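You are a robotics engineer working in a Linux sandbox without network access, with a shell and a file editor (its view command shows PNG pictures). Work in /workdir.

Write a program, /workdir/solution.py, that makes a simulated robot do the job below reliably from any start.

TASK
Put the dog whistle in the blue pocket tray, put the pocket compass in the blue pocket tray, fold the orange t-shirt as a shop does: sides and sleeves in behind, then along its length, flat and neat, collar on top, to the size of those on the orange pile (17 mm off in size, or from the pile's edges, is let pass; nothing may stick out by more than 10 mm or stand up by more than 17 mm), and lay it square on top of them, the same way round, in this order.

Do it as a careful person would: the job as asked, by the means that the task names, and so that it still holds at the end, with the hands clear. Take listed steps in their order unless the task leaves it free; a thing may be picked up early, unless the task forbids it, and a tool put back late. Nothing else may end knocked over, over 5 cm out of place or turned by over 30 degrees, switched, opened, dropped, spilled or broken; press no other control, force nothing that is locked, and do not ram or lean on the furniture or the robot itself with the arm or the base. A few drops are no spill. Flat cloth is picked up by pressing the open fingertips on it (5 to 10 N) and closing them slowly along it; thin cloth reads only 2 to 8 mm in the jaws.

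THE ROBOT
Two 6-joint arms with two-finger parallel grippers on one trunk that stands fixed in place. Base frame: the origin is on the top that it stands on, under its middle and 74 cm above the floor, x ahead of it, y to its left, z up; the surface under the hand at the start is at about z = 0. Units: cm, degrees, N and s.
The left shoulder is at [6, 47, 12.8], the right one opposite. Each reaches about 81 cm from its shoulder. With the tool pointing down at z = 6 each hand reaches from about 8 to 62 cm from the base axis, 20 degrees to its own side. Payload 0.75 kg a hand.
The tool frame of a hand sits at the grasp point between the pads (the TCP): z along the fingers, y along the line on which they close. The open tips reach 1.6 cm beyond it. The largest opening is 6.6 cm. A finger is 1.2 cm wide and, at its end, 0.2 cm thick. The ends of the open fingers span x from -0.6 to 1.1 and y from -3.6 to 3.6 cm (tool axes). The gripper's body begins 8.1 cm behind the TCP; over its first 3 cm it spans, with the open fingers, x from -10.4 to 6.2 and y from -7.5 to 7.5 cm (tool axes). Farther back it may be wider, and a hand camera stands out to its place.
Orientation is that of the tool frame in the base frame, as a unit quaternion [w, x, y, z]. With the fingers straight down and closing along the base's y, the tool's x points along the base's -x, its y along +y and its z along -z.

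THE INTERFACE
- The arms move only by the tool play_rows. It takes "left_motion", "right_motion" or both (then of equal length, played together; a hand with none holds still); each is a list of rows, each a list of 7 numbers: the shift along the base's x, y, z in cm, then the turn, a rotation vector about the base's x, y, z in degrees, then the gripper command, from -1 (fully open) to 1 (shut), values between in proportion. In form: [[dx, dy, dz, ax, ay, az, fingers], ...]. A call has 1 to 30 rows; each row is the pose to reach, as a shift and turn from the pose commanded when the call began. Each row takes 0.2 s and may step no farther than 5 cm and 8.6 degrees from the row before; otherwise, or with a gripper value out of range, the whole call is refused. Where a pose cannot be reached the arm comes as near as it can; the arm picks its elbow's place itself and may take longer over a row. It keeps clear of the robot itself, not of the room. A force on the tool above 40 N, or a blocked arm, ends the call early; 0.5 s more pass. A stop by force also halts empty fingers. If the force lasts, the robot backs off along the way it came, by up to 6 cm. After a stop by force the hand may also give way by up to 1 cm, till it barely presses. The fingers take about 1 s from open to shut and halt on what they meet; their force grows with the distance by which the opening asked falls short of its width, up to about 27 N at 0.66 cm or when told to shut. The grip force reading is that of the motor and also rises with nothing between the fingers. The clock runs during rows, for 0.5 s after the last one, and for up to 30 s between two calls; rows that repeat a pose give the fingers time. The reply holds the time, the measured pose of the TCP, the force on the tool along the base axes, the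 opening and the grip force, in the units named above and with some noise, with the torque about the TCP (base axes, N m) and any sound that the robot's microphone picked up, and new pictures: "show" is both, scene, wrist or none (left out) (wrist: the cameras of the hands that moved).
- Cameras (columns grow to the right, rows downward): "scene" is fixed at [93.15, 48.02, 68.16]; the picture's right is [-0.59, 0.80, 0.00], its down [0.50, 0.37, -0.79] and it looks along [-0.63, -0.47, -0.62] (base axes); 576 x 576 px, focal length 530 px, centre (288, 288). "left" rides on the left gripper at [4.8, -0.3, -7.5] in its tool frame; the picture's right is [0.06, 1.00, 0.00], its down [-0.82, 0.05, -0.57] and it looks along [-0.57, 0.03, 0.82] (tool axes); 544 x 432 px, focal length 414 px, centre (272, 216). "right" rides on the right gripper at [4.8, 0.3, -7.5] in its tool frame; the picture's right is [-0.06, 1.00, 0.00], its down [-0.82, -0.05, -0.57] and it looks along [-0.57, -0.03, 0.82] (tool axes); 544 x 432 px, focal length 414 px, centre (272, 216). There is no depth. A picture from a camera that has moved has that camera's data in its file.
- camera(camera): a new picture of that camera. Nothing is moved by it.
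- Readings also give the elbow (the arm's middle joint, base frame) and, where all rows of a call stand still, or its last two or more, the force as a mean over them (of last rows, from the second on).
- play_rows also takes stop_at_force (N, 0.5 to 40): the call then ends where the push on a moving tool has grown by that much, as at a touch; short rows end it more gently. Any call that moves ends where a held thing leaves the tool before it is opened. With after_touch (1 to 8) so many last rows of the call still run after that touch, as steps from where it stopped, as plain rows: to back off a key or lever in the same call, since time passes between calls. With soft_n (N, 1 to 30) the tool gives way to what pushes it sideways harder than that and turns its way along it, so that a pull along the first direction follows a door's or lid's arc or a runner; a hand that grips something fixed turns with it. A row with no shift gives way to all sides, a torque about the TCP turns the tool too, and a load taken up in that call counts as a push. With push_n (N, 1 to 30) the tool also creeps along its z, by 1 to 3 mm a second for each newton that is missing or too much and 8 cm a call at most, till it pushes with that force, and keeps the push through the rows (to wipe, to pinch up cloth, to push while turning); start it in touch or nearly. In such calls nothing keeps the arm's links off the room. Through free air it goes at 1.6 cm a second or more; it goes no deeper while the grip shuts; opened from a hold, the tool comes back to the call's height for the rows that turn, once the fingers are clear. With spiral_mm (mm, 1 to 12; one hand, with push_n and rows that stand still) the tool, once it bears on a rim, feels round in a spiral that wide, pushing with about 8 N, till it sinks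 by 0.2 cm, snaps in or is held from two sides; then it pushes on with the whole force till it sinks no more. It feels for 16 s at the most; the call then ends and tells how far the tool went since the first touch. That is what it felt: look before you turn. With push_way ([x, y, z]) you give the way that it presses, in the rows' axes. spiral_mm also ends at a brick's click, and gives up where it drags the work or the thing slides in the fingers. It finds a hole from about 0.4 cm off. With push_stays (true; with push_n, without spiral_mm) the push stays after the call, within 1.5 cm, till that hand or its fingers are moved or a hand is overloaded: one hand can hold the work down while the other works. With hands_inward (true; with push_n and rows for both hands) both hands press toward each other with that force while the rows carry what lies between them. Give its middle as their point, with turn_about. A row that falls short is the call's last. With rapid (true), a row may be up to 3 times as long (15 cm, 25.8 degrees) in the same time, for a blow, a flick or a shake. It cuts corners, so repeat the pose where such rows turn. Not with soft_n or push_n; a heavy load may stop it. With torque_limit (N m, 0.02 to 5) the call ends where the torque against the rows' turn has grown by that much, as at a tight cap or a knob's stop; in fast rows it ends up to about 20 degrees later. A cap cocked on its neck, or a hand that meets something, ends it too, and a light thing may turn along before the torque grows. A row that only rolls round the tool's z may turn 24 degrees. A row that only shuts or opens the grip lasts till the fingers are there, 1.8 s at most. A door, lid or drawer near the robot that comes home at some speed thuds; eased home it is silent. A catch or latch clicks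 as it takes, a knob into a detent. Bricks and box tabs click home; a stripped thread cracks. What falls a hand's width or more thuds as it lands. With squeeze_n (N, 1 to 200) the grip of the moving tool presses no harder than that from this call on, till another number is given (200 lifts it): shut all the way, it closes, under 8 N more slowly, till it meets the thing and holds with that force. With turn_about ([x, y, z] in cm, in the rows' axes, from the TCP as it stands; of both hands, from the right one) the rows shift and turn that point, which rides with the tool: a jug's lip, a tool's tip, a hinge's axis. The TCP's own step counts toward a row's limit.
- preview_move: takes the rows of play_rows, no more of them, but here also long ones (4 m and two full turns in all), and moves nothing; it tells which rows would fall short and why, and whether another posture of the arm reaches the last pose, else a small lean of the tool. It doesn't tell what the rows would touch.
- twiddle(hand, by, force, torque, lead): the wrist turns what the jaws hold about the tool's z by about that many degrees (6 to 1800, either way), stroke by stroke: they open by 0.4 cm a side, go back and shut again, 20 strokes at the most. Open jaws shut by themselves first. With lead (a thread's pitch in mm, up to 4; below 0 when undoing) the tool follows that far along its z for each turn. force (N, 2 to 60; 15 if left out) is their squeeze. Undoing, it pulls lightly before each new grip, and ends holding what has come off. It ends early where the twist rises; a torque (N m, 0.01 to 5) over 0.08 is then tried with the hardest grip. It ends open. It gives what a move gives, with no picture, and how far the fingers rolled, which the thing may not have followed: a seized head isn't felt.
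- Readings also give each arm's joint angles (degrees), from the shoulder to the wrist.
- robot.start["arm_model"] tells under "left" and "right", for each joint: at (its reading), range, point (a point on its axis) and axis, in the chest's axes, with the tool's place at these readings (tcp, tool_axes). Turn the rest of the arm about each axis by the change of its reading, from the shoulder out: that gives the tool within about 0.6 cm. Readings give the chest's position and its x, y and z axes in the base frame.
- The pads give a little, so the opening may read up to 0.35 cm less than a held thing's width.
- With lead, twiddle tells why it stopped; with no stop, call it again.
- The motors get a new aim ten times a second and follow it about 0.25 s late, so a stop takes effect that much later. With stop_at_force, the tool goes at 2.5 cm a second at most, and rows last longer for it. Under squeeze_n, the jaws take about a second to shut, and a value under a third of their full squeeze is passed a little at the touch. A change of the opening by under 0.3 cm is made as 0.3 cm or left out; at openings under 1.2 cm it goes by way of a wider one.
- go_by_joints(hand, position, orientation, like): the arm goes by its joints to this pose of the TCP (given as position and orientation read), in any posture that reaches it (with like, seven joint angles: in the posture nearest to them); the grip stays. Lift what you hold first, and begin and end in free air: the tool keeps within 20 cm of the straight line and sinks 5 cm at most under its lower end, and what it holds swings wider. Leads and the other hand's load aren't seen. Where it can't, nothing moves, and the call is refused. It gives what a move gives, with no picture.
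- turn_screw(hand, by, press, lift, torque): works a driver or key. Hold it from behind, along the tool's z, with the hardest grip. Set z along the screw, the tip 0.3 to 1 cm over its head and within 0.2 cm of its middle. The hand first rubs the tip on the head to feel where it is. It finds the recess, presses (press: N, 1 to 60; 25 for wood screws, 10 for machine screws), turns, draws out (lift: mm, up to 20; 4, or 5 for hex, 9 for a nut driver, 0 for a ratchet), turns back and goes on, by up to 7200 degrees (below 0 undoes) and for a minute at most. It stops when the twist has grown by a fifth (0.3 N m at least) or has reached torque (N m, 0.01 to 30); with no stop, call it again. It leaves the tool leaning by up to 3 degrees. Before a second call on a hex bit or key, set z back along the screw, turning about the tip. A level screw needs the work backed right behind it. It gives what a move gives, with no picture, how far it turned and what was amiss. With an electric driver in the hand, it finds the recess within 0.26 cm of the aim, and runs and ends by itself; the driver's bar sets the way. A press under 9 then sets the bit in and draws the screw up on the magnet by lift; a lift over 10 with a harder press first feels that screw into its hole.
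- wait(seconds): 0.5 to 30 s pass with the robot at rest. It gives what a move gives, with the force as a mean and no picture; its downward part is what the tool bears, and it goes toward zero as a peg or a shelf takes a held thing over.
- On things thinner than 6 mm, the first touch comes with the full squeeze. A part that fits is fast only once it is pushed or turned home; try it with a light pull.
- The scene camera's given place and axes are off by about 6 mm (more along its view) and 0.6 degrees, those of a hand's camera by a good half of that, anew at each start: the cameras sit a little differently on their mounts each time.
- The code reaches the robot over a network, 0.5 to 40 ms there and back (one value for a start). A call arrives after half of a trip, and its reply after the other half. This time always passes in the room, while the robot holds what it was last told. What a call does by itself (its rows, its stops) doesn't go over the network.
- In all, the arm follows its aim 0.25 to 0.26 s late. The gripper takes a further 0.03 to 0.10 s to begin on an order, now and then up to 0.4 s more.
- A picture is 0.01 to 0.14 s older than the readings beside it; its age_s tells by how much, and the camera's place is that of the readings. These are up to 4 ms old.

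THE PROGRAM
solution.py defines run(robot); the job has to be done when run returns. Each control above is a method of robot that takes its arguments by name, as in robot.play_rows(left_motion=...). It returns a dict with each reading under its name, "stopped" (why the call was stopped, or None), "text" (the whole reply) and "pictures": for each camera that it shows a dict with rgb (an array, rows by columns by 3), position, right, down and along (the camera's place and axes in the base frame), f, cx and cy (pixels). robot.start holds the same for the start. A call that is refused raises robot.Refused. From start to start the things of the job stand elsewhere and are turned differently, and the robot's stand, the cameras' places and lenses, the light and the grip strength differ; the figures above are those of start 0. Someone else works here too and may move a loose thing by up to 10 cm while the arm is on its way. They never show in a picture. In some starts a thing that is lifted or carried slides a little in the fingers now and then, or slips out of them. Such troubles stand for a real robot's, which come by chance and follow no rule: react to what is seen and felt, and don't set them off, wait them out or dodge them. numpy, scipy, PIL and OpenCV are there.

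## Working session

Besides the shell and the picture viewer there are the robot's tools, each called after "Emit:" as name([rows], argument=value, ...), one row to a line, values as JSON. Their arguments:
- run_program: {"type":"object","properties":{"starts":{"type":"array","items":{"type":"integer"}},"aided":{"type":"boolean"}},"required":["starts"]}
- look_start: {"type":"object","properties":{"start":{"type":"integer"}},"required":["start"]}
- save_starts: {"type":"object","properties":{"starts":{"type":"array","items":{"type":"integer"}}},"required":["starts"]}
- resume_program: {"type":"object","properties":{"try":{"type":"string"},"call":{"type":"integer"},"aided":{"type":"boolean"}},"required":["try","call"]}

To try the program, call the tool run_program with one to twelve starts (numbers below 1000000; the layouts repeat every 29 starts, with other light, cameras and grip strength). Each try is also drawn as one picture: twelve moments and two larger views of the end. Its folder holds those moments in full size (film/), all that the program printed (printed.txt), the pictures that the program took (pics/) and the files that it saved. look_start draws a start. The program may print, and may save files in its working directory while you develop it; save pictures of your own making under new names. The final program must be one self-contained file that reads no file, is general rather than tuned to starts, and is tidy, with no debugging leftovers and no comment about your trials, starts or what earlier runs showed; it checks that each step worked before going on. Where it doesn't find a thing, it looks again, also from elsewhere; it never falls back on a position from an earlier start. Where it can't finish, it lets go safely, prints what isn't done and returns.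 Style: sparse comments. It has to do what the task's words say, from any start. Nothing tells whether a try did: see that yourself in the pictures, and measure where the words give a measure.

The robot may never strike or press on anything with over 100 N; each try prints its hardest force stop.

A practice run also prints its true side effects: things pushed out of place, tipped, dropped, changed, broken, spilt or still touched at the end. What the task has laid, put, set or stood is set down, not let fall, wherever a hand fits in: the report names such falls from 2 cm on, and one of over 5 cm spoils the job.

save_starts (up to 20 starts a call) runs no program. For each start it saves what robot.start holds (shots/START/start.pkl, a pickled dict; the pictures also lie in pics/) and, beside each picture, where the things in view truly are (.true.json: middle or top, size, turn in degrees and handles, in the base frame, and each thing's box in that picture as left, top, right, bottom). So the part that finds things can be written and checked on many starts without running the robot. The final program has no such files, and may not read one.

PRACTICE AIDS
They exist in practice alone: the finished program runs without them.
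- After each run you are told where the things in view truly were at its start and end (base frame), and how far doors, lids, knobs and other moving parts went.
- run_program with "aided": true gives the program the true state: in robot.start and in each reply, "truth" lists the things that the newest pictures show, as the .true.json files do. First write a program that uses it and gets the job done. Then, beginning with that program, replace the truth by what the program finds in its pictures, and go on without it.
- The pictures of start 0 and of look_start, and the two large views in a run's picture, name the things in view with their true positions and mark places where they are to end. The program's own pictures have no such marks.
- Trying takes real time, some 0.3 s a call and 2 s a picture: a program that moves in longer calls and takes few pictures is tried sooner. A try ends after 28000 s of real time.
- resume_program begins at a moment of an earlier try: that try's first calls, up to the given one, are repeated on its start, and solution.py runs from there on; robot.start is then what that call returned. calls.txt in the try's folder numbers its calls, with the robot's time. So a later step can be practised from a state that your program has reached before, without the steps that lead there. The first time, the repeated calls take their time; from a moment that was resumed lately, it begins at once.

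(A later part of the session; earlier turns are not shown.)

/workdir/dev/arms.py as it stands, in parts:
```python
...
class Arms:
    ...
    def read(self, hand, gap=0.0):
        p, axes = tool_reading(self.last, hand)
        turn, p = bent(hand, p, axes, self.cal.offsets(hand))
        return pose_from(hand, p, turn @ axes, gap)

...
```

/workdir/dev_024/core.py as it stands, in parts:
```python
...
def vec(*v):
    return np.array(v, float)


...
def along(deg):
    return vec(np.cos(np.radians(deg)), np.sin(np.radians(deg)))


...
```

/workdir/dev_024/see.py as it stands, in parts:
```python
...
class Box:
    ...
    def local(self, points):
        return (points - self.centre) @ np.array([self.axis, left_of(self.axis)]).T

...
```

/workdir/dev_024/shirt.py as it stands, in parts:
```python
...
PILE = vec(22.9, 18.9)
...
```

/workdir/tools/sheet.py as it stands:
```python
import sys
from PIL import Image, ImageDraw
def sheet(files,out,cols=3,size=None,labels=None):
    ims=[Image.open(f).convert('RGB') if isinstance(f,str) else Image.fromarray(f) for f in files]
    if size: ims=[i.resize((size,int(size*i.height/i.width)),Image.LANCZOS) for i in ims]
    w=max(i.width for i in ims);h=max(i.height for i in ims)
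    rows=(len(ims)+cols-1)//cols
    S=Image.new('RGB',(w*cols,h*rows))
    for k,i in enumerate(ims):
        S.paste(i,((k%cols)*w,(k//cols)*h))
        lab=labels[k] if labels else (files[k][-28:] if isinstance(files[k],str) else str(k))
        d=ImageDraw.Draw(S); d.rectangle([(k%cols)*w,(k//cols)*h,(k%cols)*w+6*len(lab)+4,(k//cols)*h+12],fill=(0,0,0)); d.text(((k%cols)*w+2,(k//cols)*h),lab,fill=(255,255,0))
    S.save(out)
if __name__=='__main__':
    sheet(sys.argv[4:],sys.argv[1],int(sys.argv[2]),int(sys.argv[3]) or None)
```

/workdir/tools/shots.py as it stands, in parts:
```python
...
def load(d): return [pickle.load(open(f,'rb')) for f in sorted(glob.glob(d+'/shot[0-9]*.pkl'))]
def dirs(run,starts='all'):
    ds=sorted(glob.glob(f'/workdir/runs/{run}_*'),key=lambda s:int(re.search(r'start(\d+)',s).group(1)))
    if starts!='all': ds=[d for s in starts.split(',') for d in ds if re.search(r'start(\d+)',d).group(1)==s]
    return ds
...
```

Emit:
run_program(starts=[29,30,31,32,34,37,38,39,40,41,49,56], aided=true)

```text
start 29: the program ran to its end; ended at 478 s after 245 calls; force stops 0; side effects: none; picture: runs/027_start29/film.png
truly, at the start (base frame, cm): dog whistle middle [50.6, -10.0, 0.9], turned -24.0 degrees; blue pocket tray top [51.2, -25.1, 0.4], turned 71.0 degrees; pocket compass middle [43.4, 0.5, 0.9], turned -152.0 degrees; orange t-shirt middle [43.9, 33.8, 2.2], its own corners (two of the hem, then the upper outer ends) [[48.2, 31.9, 0.1], [44.6, 35.2, 2.2], [52.4, 27.4, 0.3], [46.9, 41.3, 0.1]], the middle of its top edge [34.1, 25.8, 0.4], 24% lying open; folded orange t-shirt middle [24.2, -27.4, 3.1], turned 77.0 degrees; folded orange t-shirt middle [23.3, -27.3, 1.0], turned 75.0 degrees; pocket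 tray middle [51.2, -25.1, 1.4], turned 71.0 degrees
truly, at the end (base frame, cm): dog whistle middle [50.4, -28.6, 1.3], turned -2.0 degrees; blue pocket tray top [51.2, -25.1, 0.4], turned 71.0 degrees; pocket compass middle [52.2, -21.9, 1.3], turned -173.0 degrees; orange t-shirt middle [24.3, -27.6, 5.4], its own corners (two of the hem, then the upper outer ends) [[15.7, -34.2, 4.4], [17.3, -20.8, 4.3], [19.9, -33.8, 6.0], [20.5, -24.4, 5.9]], the middle of its top edge [13.3, -22.3, 4.2], 28% lying open; folded orange t-shirt middle [24.3, -27.5, 3.1], turned 79.0 degrees; folded orange t-shirt middle [23.4, -27.4, 1.0], turned 76.0 degrees; pocket tray middle [51.2, -25.1, 1.4], turned 71.0 degrees

start 30: the program ran to its end; ended at 479 s after 211 calls; force stops 0; side effects: none; picture: runs/027_start30/film.png
truly, at the start (base frame, cm): dog whistle middle [38.3, -20.3, 0.9], turned 29.0 degrees; blue pocket tray top [53.9, -47.3, 0.4], turned 95.0 degrees; pocket compass middle [45.4, -15.8, 0.9], turned 99.0 degrees; orange t-shirt middle [32.9, 16.7, 2.2], its own corners (two of the hem, then the upper outer ends) [[36.9, 14.5, 0.1], [33.6, 18.1, 2.2], [40.8, 9.6, 0.3], [36.5, 24.0, 0.1]], the middle of its top edge [22.4, 9.5, 0.4], 24% lying open; folded orange t-shirt middle [32.8, -49.3, 3.1], turned 95.0 degrees; folded orange t-shirt middle [31.6, -50.0, 1.0], turned 93.0 degrees; pocket tray middle [53.9, -47.3, 1.4], turned 95.0 degrees
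truly, at the end (base frame, cm): dog whistle middle [54.2, -51.2, 1.3], turned -36.0 degrees; blue pocket tray top [54.2, -47.4, 0.4], turned 95.0 degrees; pocket compass middle [53.8, -44.1, 1.3], turned 139.0 degrees; orange t-shirt middle [33.9, -49.1, 5.5], its own corners (two of the hem, then the upper outer ends) [[25.2, -54.4, 4.3], [25.6, -44.3, 5.4], [33.0, -55.4, 5.2], [27.6, -48.1, 6.5]], the middle of its top edge [23.0, -47.5, 4.4], 26% lying open; folded orange t-shirt middle [33.4, -48.8, 3.1], turned 96.0 degrees; folded orange t-shirt middle [32.2, -49.6, 1.0], turned 93.0 degrees; pocket tray middle [54.2, -47.4, 1.4], turned 95.0 degrees

start 31: the program ran to its end; ended at 512 s after 220 calls; force stops 0; side effects: none; picture: runs/027_start31/film.png
truly, at the start (base frame, cm): dog whistle middle [39.6, -8.1, 0.9], turned 152.0 degrees; blue pocket tray top [52.5, -31.8, 0.4], turned 72.0 degrees; pocket compass middle [44.7, 7.1, 0.9], turned -60.0 degrees; orange t-shirt middle [38.8, 38.3, 2.2], its own corners (two of the hem, then the upper outer ends) [[43.1, 36.5, 0.1], [39.4, 39.8, 2.2], [47.4, 32.0, 0.3], [41.8, 45.9, 0.1]], the middle of its top edge [29.1, 30.2, 0.4], 24% lying open; folded orange t-shirt middle [29.3, -32.2, 3.1], turned 74.0 degrees; folded orange t-shirt middle [28.3, -32.3, 1.0], turned 72.0 degrees; pocket tray middle [52.5, -31.8, 1.4], turned 72.0 degrees
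truly, at the end (base frame, cm): dog whistle middle [51.0, -35.0, 1.3], turned -174.0 degrees; blue pocket tray top [52.5, -31.8, 0.4], turned 72.0 degrees; pocket compass middle [53.4, -28.6, 1.3], turned -71.0 degrees; orange t-shirt middle [30.4, -30.1, 5.5], its own corners (two of the hem, then the upper outer ends) [[21.3, -34.5, 4.3], [22.2, -24.4, 6.0], [29.1, -32.2, 5.5], [24.8, -34.3, 6.5]], the middle of its top edge [20.7, -25.5, 5.3], 26% lying open; folded orange t-shirt middle [29.8, -29.5, 3.1], turned 78.0 degrees; folded orange t-shirt middle [28.9, -29.4, 1.0], turned 75.0 degrees; pocket tray middle [52.5, -31.8, 1.4], turned 72.0 degrees

start 32: the program ran to its end; ended at 471 s after 204 calls; force stops 0; side effects: none; picture: runs/027_start32/film.png
truly, at the start (base frame, cm): dog whistle middle [34.3, -31.4, 0.9], turned -172.0 degrees; blue pocket tray top [53.2, -45.6, 0.4], turned 96.0 degrees; pocket compass middle [43.5, -10.2, 0.9], turned -25.0 degrees; orange t-shirt middle [39.5, 13.8, 2.2], its own corners (two of the hem, then the upper outer ends) [[43.9, 12.7, 0.1], [39.8, 15.3, 2.2], [48.9, 8.8, 0.3], [41.2, 21.7, 0.1]], the middle of its top edge [31.1, 4.3, 0.4], 24% lying open; folded orange t-shirt middle [31.7, -48.0, 3.1], turned 101.0 degrees; folded orange t-shirt middle [30.6, -49.3, 1.0], turned 98.0 degrees; pocket tray middle [53.2, -45.6, 1.4], turned 96.0 degrees
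truly, at the end (base frame, cm): dog whistle middle [53.3, -48.1, 1.3], turned 158.0 degrees; blue pocket tray top [53.2, -45.6, 0.4], turned 96.0 degrees; pocket compass middle [52.8, -42.6, 1.3], turned -115.0 degrees; orange t-shirt middle [33.1, -48.0, 5.4], its own corners (two of the hem, then the upper outer ends) [[26.6, -53.4, 4.9], [24.3, -42.3, 5.0], [31.4, -53.8, 6.0], [28.2, -46.9, 5.7]], the middle of its top edge [21.5, -48.5, 4.3], 28% lying open; folded orange t-shirt middle [32.4, -48.0, 3.1], turned 98.0 degrees; folded orange t-shirt middle [31.2, -49.1, 1.0], turned 96.0 degrees; pocket tray middle [53.2, -45.6, 1.4], turned 96.0 degrees

start 34: the program ran to its end; ended at 478 s after 217 calls; force stops 0; side effects: none; picture: runs/027_start34/film.png
truly, at the start (base frame, cm): dog whistle middle [41.4, -6.8, 0.9], turned 159.0 degrees; blue pocket tray top [51.0, -23.0, 0.4], turned 57.0 degrees; pocket compass middle [47.0, 5.7, 0.9], turned 15.0 degrees; orange t-shirt middle [43.4, 36.5, 2.2], its own corners (two of the hem, then the upper outer ends) [[46.8, 33.4, 0.1], [44.5, 37.7, 2.2], [49.3, 27.6, 0.3], [48.7, 42.6, 0.1]], the middle of its top edge [31.5, 32.3, 0.4], 24% lying open; folded orange t-shirt middle [24.8, -27.7, 3.1], turned 75.0 degrees; pocket tray middle [51.0, -23.0, 1.4], turned 57.0 degrees; folded orange t-shirt middle [23.9, -27.7, 1.0], turned 72.0 degrees
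truly, at the end (base frame, cm): dog whistle middle [49.1, -25.1, 1.3], turned 162.0 degrees; blue pocket tray top [50.6, -23.2, 0.4], turned 57.0 degrees; pocket compass middle [52.2, -20.7, 1.3], turned 8.0 degrees; orange t-shirt middle [26.4, -28.2, 5.4], its own corners (two of the hem, then the upper outer ends) [[15.8, -30.8, 5.0], [17.2, -22.8, 4.8], [23.7, -30.9, 5.5], [24.3, -25.0, 5.5]], the middle of its top edge [15.6, -25.0, 4.6], 27% lying open; folded orange t-shirt middle [25.4, -27.3, 3.1], turned 74.0 degrees; folded orange t-shirt middle [24.4, -27.5, 1.0], turned 72.0 degrees; pocket tray middle [50.6, -23.2, 1.4], turned 57.0 degrees

start 37: the program ran to its end; ended at 457 s after 228 calls; force stops 0; side effects: none; picture: runs/027_start37/film.png
truly, at the start (base frame, cm): dog whistle middle [49.7, -9.9, 0.9], turned 101.0 degrees; blue pocket tray top [52.2, -31.5, 0.4], turned 90.0 degrees; pocket compass middle [34.0, 2.6, 0.9], turned -170.0 degrees; orange t-shirt middle [39.7, 38.6, 2.2], its own corners (two of the hem, then the upper outer ends) [[44.3, 38.5, 0.1], [39.7, 40.2, 2.2], [49.9, 35.8, 0.3], [39.6, 46.7, 0.1]], the middle of its top edge [33.6, 27.5, 0.4], 24% lying open; folded orange t-shirt middle [30.8, -31.4, 3.1], turned 74.0 degrees; folded orange t-shirt middle [29.9, -31.4, 1.0], turned 72.0 degrees; pocket tray middle [52.2, -31.5, 1.4], turned 90.0 degrees
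truly, at the end (base frame, cm): dog whistle middle [51.5, -34.8, 1.3], turned -170.0 degrees; blue pocket tray top [52.2, -31.5, 0.4], turned 90.0 degrees; pocket compass middle [52.2, -28.4, 1.3], turned 149.0 degrees; orange t-shirt middle [32.1, -31.5, 5.4], its own corners (two of the hem, then the upper outer ends) [[19.9, -34.0, 4.8], [23.9, -24.2, 4.8], [29.7, -32.9, 4.9], [31.3, -27.7, 5.3]], the middle of its top edge [21.2, -29.6, 4.9], 27% lying open; folded orange t-shirt middle [31.0, -30.9, 3.1], turned 77.0 degrees; folded orange t-shirt middle [30.2, -31.1, 1.0], turned 74.0 degrees; pocket tray middle [52.2, -31.5, 1.4], turned 90.0 degrees

start 38: the program ran to its end; ended at 741 s after 308 calls; force stops 0; side effects: none; picture: runs/027_start38/film.png
truly, at the start (base frame, cm): dog whistle middle [44.2, -8.6, 0.9], turned 98.0 degrees; blue pocket tray top [49.6, -25.1, 0.4], turned 113.0 degrees; pocket compass middle [24.8, 3.0, 0.9], turned 167.0 degrees; orange t-shirt middle [33.4, 36.7, 2.2], its own corners (two of the hem, then the upper outer ends) [[36.5, 33.2, 0.1], [34.6, 37.7, 2.2], [38.5, 27.3, 0.3], [39.2, 42.3, 0.1]], the middle of its top edge [21.2, 33.4, 0.4], 24% lying open; folded orange t-shirt middle [23.0, -27.2, 3.1], turned 72.0 degrees; folded orange t-shirt middle [22.1, -27.4, 1.0], turned 70.0 degrees; pocket tray middle [49.6, -25.1, 1.4], turned 113.0 degrees
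truly, at the end (base frame, cm): dog whistle middle [51.2, -27.8, 1.3], turned 42.0 degrees; blue pocket tray top [49.6, -25.1, 0.4], turned 113.0 degrees; pocket compass middle [48.2, -22.1, 1.3], turned 157.0 degrees; orange t-shirt middle [24.3, -26.8, 5.5], its own corners (two of the hem, then the upper outer ends) [[16.0, -30.1, 6.4], [17.1, -20.8, 4.6], [22.4, -29.9, 4.9], [21.3, -25.4, 6.3]], the middle of its top edge [13.3, -25.5, 4.3], 26% lying open; folded orange t-shirt middle [23.6, -25.9, 3.1], turned 84.0 degrees; folded orange t-shirt middle [22.6, -25.7, 1.0], turned 81.0 degrees; pocket tray middle [49.6, -25.1, 1.4], turned 113.0 degrees

start 39: the program ran to its end; ended at 448 s after 228 calls; force stops 0; side effects: none; picture: runs/027_start39/film.png
truly, at the start (base frame, cm): dog whistle middle [48.5, -10.3, 0.9], turned 80.0 degrees; blue pocket tray top [49.0, -30.8, 0.4], turned 106.0 degrees; pocket compass middle [25.9, -6.6, 0.9], turned 35.0 degrees; orange t-shirt middle [33.2, 35.2, 2.2], its own corners (two of the hem, then the upper outer ends) [[37.1, 32.7, 0.1], [34.0, 36.6, 2.2], [40.6, 27.5, 0.3], [37.3, 42.2, 0.1]], the middle of its top edge [22.3, 28.8, 0.4], 23% lying open; folded orange t-shirt middle [24.0, -28.4, 3.1], turned 79.0 degrees; folded orange t-shirt middle [23.0, -28.2, 1.0], turned 76.0 degrees; pocket tray middle [49.0, -30.8, 1.4], turned 106.0 degrees
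truly, at the end (base frame, cm): dog whistle middle [49.7, -33.5, 1.3], turned 36.0 degrees; blue pocket tray top [49.0, -30.8, 0.4], turned 106.0 degrees; pocket compass middle [47.7, -27.8, 1.3], turned -86.0 degrees; orange t-shirt middle [24.2, -26.4, 5.5], its own corners (two of the hem, then the upper outer ends) [[18.7, -31.3, 5.9], [17.5, -21.3, 4.4], [20.1, -27.7, 5.9], [17.9, -25.9, 6.6]], the middle of its top edge [12.8, -23.6, 4.3], 28% lying open; folded orange t-shirt middle [23.9, -26.5, 3.1], turned 86.0 degrees; folded orange t-shirt middle [22.9, -26.5, 1.0], turned 83.0 degrees; pocket tray middle [49.0, -30.8, 1.4], turned 106.0 degrees

start 40: the program ran to its end; ended at 415 s after 186 calls; force stops 0; side effects: none; picture: runs/027_start40/film.png
truly, at the start (base frame, cm): dog whistle middle [46.1, -6.5, 0.9], turned 118.0 degrees; blue pocket tray top [49.3, -26.6, 0.4], turned 106.0 degrees; pocket compass middle [35.6, 3.6, 0.9], turned -170.0 degrees; orange t-shirt middle [36.6, 30.8, 2.2], its own corners (two of the hem, then the upper outer ends) [[40.8, 29.0, 0.1], [37.1, 32.3, 2.2], [45.2, 24.5, 0.3], [39.4, 38.4, 0.1]], the middle of its top edge [26.9, 22.6, 0.4], 24% lying open; folded orange t-shirt middle [27.7, -24.9, 3.1], turned 102.0 degrees; folded orange t-shirt middle [26.6, -26.1, 1.0], turned 100.0 degrees; pocket tray middle [49.3, -26.6, 1.4], turned 106.0 degrees
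truly, at the end (base frame, cm): dog whistle middle [49.8, -30.0, 1.3], turned -157.0 degrees; blue pocket tray top [49.3, -26.6, 0.4], turned 106.0 degrees; pocket compass middle [48.7, -23.2, 1.3], turned 169.0 degrees; orange t-shirt middle [27.8, -25.1, 5.5], its own corners (two of the hem, then the upper outer ends) [[20.5, -32.5, 4.6], [19.3, -22.5, 4.3], [27.1, -30.6, 5.2], [23.0, -23.3, 5.9]], the middle of its top edge [16.0, -25.6, 4.4], 26% lying open; folded orange t-shirt middle [27.7, -24.8, 3.1], turned 101.0 degrees; folded orange t-shirt middle [26.6, -26.1, 1.0], turned 98.0 degrees; pocket tray middle [49.3, -26.6, 1.4], turned 106.0 degrees

start 41: the program ran to its end; ended at 418 s after 186 calls; force stops 0; side effects: none; picture: runs/027_start41/film.png
truly, at the start (base frame, cm): dog whistle middle [37.4, -0.2, 0.9], turned 93.0 degrees; blue pocket tray top [40.6, -25.3, 0.4], turned 122.0 degrees; pocket compass middle [17.1, -1.9, 0.9], turned 113.0 degrees; orange t-shirt middle [31.7, 31.6, 2.2], its own corners (two of the hem, then the upper outer ends) [[36.1, 30.5, 0.1], [32.0, 33.1, 2.2], [41.1, 26.7, 0.3], [33.4, 39.5, 0.1]], the middle of its top edge [23.3, 22.1, 0.4], 24% lying open; pocket tray middle [40.6, -25.3, 1.4], turned 122.0 degrees; folded orange t-shirt middle [15.2, -27.9, 3.1], turned 66.0 degrees; folded orange t-shirt middle [14.3, -28.3, 1.0], turned 63.0 degrees
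truly, at the end (base frame, cm): dog whistle middle [41.3, -29.1, 1.3], turned -9.0 degrees; blue pocket tray top [39.9, -25.8, 0.4], turned 122.0 degrees; pocket compass middle [37.8, -22.9, 1.3], turned 152.0 degrees; orange t-shirt middle [16.2, -28.1, 5.4], its own corners (two of the hem, then the upper outer ends) [[6.2, -30.9, 4.7], [8.7, -20.5, 5.8], [13.1, -34.3, 5.5], [11.4, -25.3, 5.3]], the middle of its top edge [7.0, -23.1, 5.1], 26% lying open; folded orange t-shirt middle [15.7, -27.7, 3.1], turned 75.0 degrees; folded orange t-shirt middle [14.8, -28.3, 1.0], turned 72.0 degrees; pocket tray middle [39.9, -25.8, 1.4], turned 122.0 degrees

start 49: the program ran to its end; ended at 476 s after 217 calls; force stops 0; side effects: none; picture: runs/027_start49/film.png
truly, at the start (base frame, cm): dog whistle middle [36.7, -8.1, 0.9], turned -179.0 degrees; blue pocket tray top [46.7, -29.7, 0.4], turned 60.0 degrees; pocket compass middle [44.6, 6.4, 0.9], turned -46.0 degrees; orange t-shirt middle [40.5, 31.8, 2.2], its own corners (two of the hem, then the upper outer ends) [[45.1, 31.8, 0.1], [40.4, 33.4, 2.2], [50.8, 29.3, 0.3], [40.2, 39.9, 0.1]], the middle of its top edge [34.6, 20.6, 0.4], 24% lying open; folded orange t-shirt middle [21.0, -23.0, 3.1], turned 76.0 degrees; folded orange t-shirt middle [20.0, -23.0, 1.0], turned 74.0 degrees; pocket tray middle [46.7, -29.7, 1.4], turned 60.0 degrees
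truly, at the end (base frame, cm): dog whistle middle [44.5, -31.9, 1.3], turned 170.0 degrees; blue pocket tray top [46.4, -29.2, 0.4], turned 60.0 degrees; pocket compass middle [48.0, -26.7, 1.3], turned -76.0 degrees; orange t-shirt middle [21.7, -23.1, 5.5], its own corners (two of the hem, then the upper outer ends) [[11.8, -28.3, 4.7], [12.6, -17.6, 5.1], [18.7, -28.9, 5.9], [18.8, -19.6, 6.1]], the middle of its top edge [11.3, -19.3, 4.4], 26% lying open; folded orange t-shirt middle [21.2, -23.6, 3.1], turned 86.0 degrees; folded orange t-shirt middle [20.2, -23.5, 1.0], turned 84.0 degrees; pocket tray middle [46.4, -29.2, 1.4], turned 60.0 degrees

start 56: the program ran to its end; ended at 508 s after 236 calls; force stops 0; side effects: none; picture: runs/027_start56/film.png
truly, at the start (base frame, cm): dog whistle middle [48.3, 1.4, 0.9], turned -119.0 degrees; blue pocket tray top [47.3, -33.3, 0.4], turned 95.0 degrees; pocket compass middle [41.1, 5.0, 0.9], turned 60.0 degrees; orange t-shirt middle [34.2, 22.5, 2.2], its own corners (two of the hem, then the upper outer ends) [[37.6, 19.4, 0.1], [35.3, 23.7, 2.2], [40.2, 13.7, 0.3], [39.4, 28.7, 0.1]], the middle of its top edge [22.4, 18.1, 0.4], 24% lying open; folded orange t-shirt middle [22.5, -27.1, 3.1], turned 112.0 degrees; folded orange t-shirt middle [21.6, -27.9, 1.0], turned 109.0 degrees; pocket tray middle [47.3, -33.3, 1.4], turned 95.0 degrees
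truly, at the end (base frame, cm): dog whistle middle [47.1, -36.6, 1.3], turned 150.0 degrees; blue pocket tray top [47.3, -33.7, 0.4], turned 95.0 degrees; pocket compass middle [47.1, -30.5, 1.3], turned 122.0 degrees; orange t-shirt middle [24.2, -27.1, 5.4], its own corners (two of the hem, then the upper outer ends) [[16.0, -38.1, 3.5], [13.9, -25.3, 4.3], [24.5, -32.7, 5.2], [19.6, -23.5, 6.0]], the middle of its top edge [14.7, -30.7, 4.3], 26% lying open; folded orange t-shirt middle [23.4, -26.6, 3.1], turned 105.0 degrees; folded orange t-shirt middle [22.4, -27.9, 1.0], turned 102.0 degrees; pocket tray middle [47.3, -33.7, 1.4], turned 95.0 degrees
```

```bash
cd /workdir; S=29,30,31,32,34,37,38,39,40,41,49,56; for k in ${S//,/ }; do echo "$k: $(grep -E '^\* ' runs/027_start$k/log.txt | grep -E 'shake_out|lay_by|fold_|lay_on|misfit|take_off|fetch' | sed -E 's/^\* t=[0-9.]+ ([a-z_]+).*(FAILED.*|-> .*)$/\1 \2/; s/ -> None//; s/lay_by_//; s/fold_//; s/_out//' | tr '\n' ',') $(cat runs/027_start$k/printed.txt)"; done; cat tools/final.py; OMP_NUM_THREADS=1 python tools/final.py view/a.png 3 027 $S back
```

```text
29: shake,hem,right,left,length,lay_on_pile,misfit -> 1.4, 
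30: shake,hem,hem,right,left,length,lay_on_pile,misfit -> 0.2, 
31: shake,hem,hem,hem,right,left,length,lay_on_pile,misfit -> 1.4, 
32: shake,cuffs,hem,right,left,length,lay_on_pile,misfit -> 0.7, 
34: shake,cuffs,hem,right,left,length,lay_on_pile,misfit -> 0.6, 
37: shake,hem,right,left,length,lay_on_pile,misfit -> 1.3, 
38: shake,cuffs,hem,right,shake,hem,right,shake,cuffs,hem,right,left,length,lay_on_pile,misfit -> 0.2, 
39: shake,hem,right,left,length,lay_on_pile,misfit -> 1.2, 
40: shake,hem,right,left,length,lay_on_pile,misfit -> 1.2, 
41: shake,hem,right,left,length,lay_on_pile,misfit -> 1.2, 
49: shake,cuffs,hem,right,left,length,lay_on_pile,misfit -> 1.4, 
56: shake,hem,right,left,length,lay_on_pile,misfit -> 1.2, 
"""final.py OUT COLS RUN STARTS TAGREGEX: top view and height map of tagged stereo pairs, in the frame of the true pile (or packet)"""
exec(open('/workdir/tools/lib.py').read())
def relief_on(shots,G,px,zs,win=0.6):
    ims=[]
    for s in shots:
        g=np.log(s.rgb.astype(np.float32).mean(-1)+4);k=s.cam.f/norm(s.cam.p-at(G.mean((0,1)),4))
        ims.append((blur(g,max(.5,.1*k))-blur(g,.5*k),(~s.hidden()).astype(np.float32)))
    vol=[]
    for z in zs:
        P=[]
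        for s,(b,m) in zip(shots,ims):
            u=np.clip(s.cam.pixel(G,z),-9,9999).astype(np.float32)
            a=cv2.remap(b,u[...,0],u[...,1],cv2.INTER_LINEAR);w=cv2.remap(m,u[...,0],u[...,1],cv2.INTER_LINEAR)
            P.append(np.clip(a/(np.sqrt(blur(a*a,win/px))+1e-4),-2,2)*w)
        vol.append(sum(blur(P[i]*P[j],win/px) for i in range(len(P)) for j in range(i)))
    vol=np.array(vol);return zs[vol.argmax(0)],vol.max(0)
if __name__=='__main__':
    out,cols,run,starts,tag=sys.argv[1:6];ims=[];labs=[];px=.11
    for r in run.split('+'):
      for d in dirs(r,starts):
        S=load(d)
        for name in sorted({s['tag'] for s in S if re.search(tag,s['tag'])},key=lambda t:[s['tag'] for s in S].index(t)):
            g=[s for s in S if s['tag']==name];w=[s for s in g if s['cam']!='scene'][:3]
            T=[t for s in g for t in s['truth'] or [] if t['name']=='orange t-shirt']
            if len(w)<2: continue
            on=name not in('packet',);base=4.2*on
            if on:
                P=[t for s in g for t in s['truth'] or [] if t['name'].startswith('folded') and t['centre'][2]>2]
                box=Box(vec(*P[0]['centre'][:2]),along(P[0]['yaw']-90),PILE)
            else: box=Box(vec(*T[0]['centre'][:2]),vec(1,0),PILE)
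            a,b=np.meshgrid(np.arange(16,-16,-px),np.arange(14,-14,-px),indexing='ij')
            G=box.centre+a[...,None]*box.axis+b[...,None]*left_of(box.axis)
            sh=[shot_of(s) for s in w];z,sc=relief_on(sh,G,px,np.arange(-.2,base+7,.2))
            im=[cv2.remap(s.rgb,*np.moveaxis(s.cam.pixel(G,base+1.5).astype(np.float32),-1,0),cv2.INTER_CUBIC) for s in sh[:2]]
            im=np.where((b>0)[...,None],*(im if sh[0].cam.p[1]>sh[1].cam.p[1] else im[::-1])).copy()
            c=cv2.applyColorMap(np.uint8(np.clip((z-base)/5,0,1)*255),cv2.COLORMAP_JET)[...,::-1].copy();c[sc<.2]=0
            q=np.int32([((14-s*9.45)/px,(16-t*11.45)/px) for s,t in((1,1),(1,-1),(-1,-1),(-1,1))])
            for i in(im,c): cv2.polylines(i,[q],True,(255,255,255) if i is c else (0,0,255))
            inner=(np.abs(a)<9)&(np.abs(b)<7.5)&(sc>.2)
            ims+=[im,c];labs+=[d.split('/')[-1].replace('_start','/')+' '+name,f"top {T[0]['top_z']-base:.1f} med {np.median(z[inner])-base:.1f}" if T else '']
    contact(ims,out,int(cols),None,labs)
```

View /workdir/view/a.png

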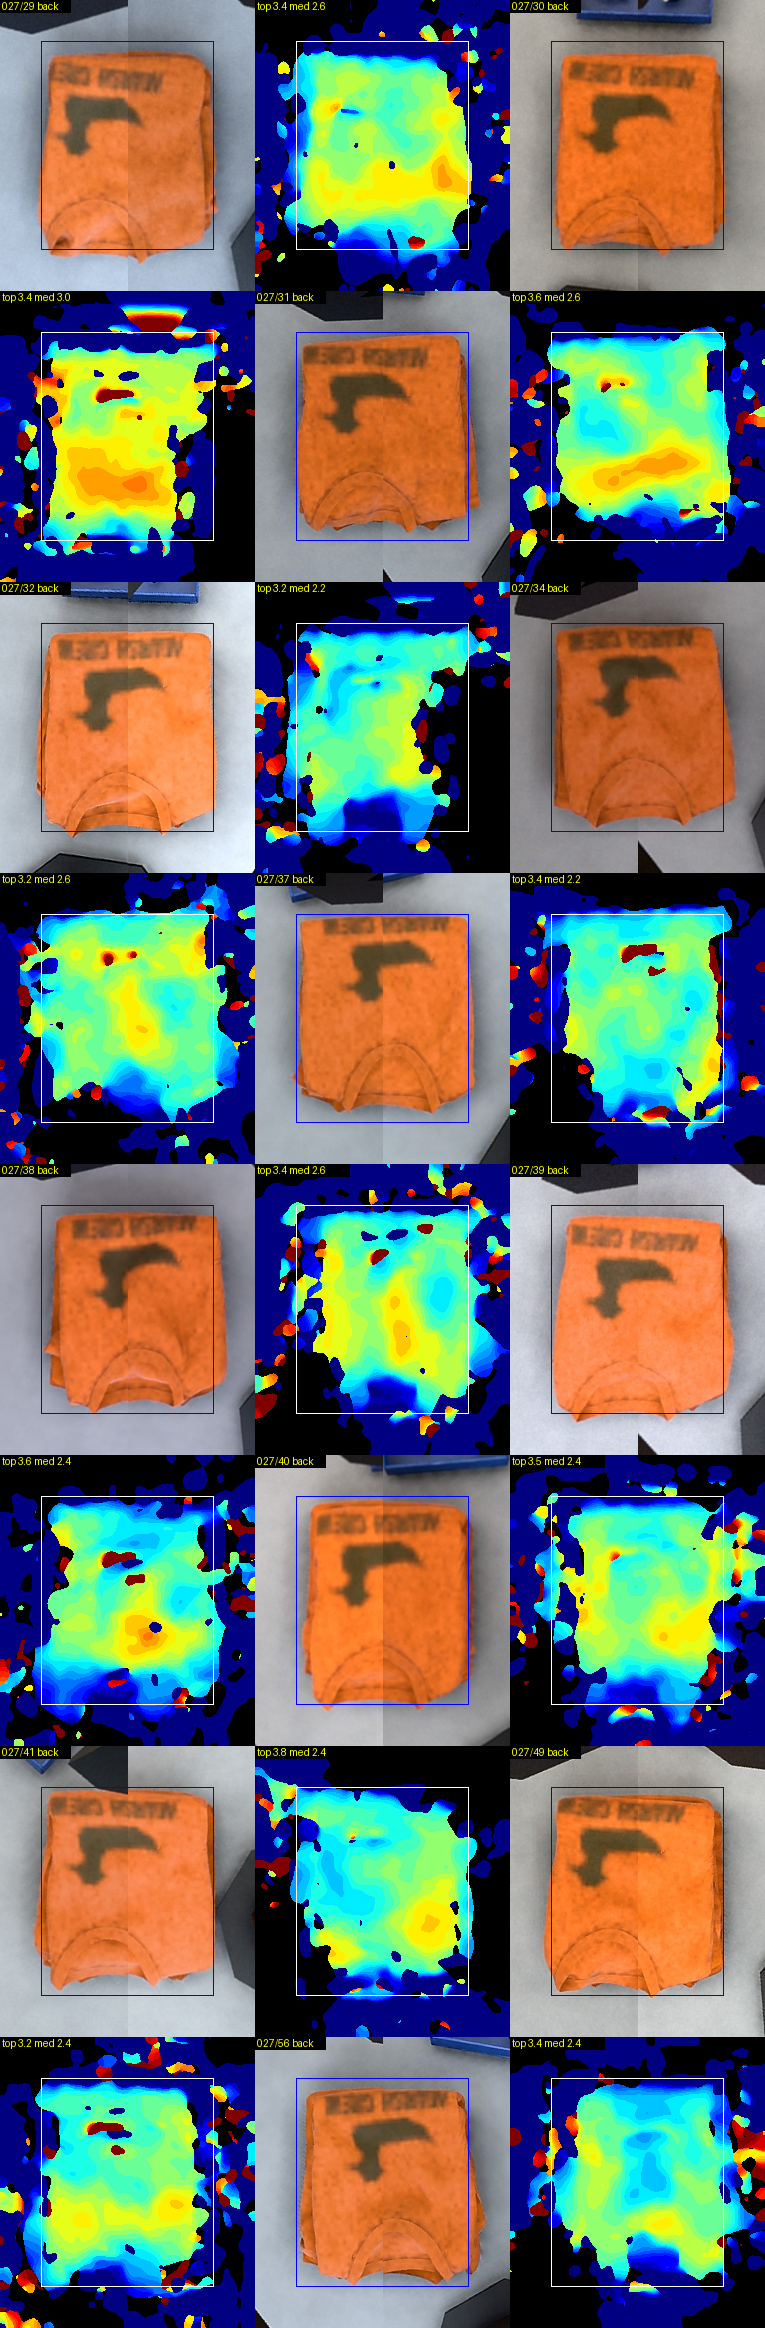

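```bash
cd /workdir
cat > tools/sizes.py <<'E'
"""sizes.py RUN STARTS: true box of the shirt against the true pile"""
exec(open('/workdir/tools/lib.py').read())
for d in dirs(sys.argv[1],sys.argv[2]):
    S=load(d);row=[]
    for name in('piled','back'):
        g=[s for s in S if s['tag']==name]
        if not g: continue
        g=g[-2:] if name=='back' else g[:2]
        T=[t for s in g for t in s['truth'] or [] if t['name']=='orange t-shirt'][0]
        P=[t for s in g for t in s['truth'] or [] if t['name'].startswith('folded') and t['centre'][2]>2]
        if not P: continue
        box=Box(vec(*P[0]['centre'][:2]),along(P[0]['yaw']-90),PILE)
        row.append(f"{name} c{box.local(vec(*T['centre'][:2]))} size {T['size']} yaw {T.get('yaw')} pile {P[0]['yaw']} N{box.local(vec(*T['neck'][:2]))}")
    print(d[-2:],*row,sep='  ')
print(T)
E
OMP_NUM_THREADS=1 python tools/sizes.py 027 29,30,31,32,34,37,38,39,40,41,49,56; head -5 tools/chain.py; OMP_NUM_THREADS=1 python tools/chain.py view/a.png 027 29,30,31,32,34,37 5 hem,right,left,length
```

```text
"""chain.py OUT RUN STARTS [px] [stages]: for each finished packet the spread, half, strip and packet views, one column each"""
exec(open('/workdir/tools/lib.py').read())
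out,run,starts=sys.argv[1:4];px=float(sys.argv[4]) if len(sys.argv)>4 else 5;want=(sys.argv[5] if len(sys.argv)>5 else 'left,length').split(',')
BOX=dict(hem=((7,59),(-25,38)),right=((7,59),(-12,30)),left=((7,59),(-11,13)),length=((29,59),(-11,13)))
cols=[]Traceback (most recent call last):
  File "/workdir/tools/sizes.py", line 13, in <module>
    row.append(f"{name} c{box.local(vec(*T['centre'][:2]))} size {T['size']} yaw {T.get('yaw')} pile {P[0]['yaw']} N{box.local(vec(*T['neck'][:2]))}")
                                                                  ~^^^^^^^^
KeyError: 'size'
```

```bash
cd /workdir; python - <<'E'
import pickle,glob
f=sorted(glob.glob('/workdir/runs/027_start32/shot*.pkl'))[-1]
for t in pickle.load(open(f,'rb'))['truth']: print(t)
E
```

```text
{'name': 'dog whistle', 'centre': [53.3, -48.1, 1.3], 'size': [5.2, 2.0, 1.8], 'yaw': 158.0, 'tilt': 0, 'foot_top_z': [0.4, 2.2]}
{'name': 'blue pocket tray', 'top': [53.2, -45.6, 0.4], 'size': [14.4, 9.4], 'yaw': 96.0}
{'name': 'pocket compass', 'centre': [52.8, -42.6, 1.3], 'size': [4.6, 4.6, 1.8], 'yaw': -115.0, 'tilt': 0, 'foot_top_z': [0.4, 2.2]}
{'name': 'orange t-shirt', 'centre': [33.1, -48.0, 5.4], 'corners': [[43.5, -55.7, 5.6], [41.5, -38.6, 5.0], [21.1, -40.7, 5.0], [25.0, -58.9, 4.8]], 'top_z': 7.4, 'own_corners': [[26.6, -53.4, 4.9], [24.3, -42.3, 5.0], [31.4, -53.8, 6.0], [28.2, -46.9, 5.7]], 'lies_open': 0.28, 'neck': [21.5, -48.5, 4.3]}
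{'name': 'folded orange t-shirt', 'centre': [32.4, -48.0, 3.1], 'size': [18.9, 22.9, 2.1], 'yaw': 98.0, 'tilt': 0, 'foot_top_z': [2.1, 4.2]}
{'name': 'folded orange t-shirt', 'centre': [31.2, -49.1, 1.0], 'size': [18.9, 22.9, 2.1], 'yaw': 96.0, 'tilt': 0, 'foot_top_z': [-0.2, 2.2]}
```

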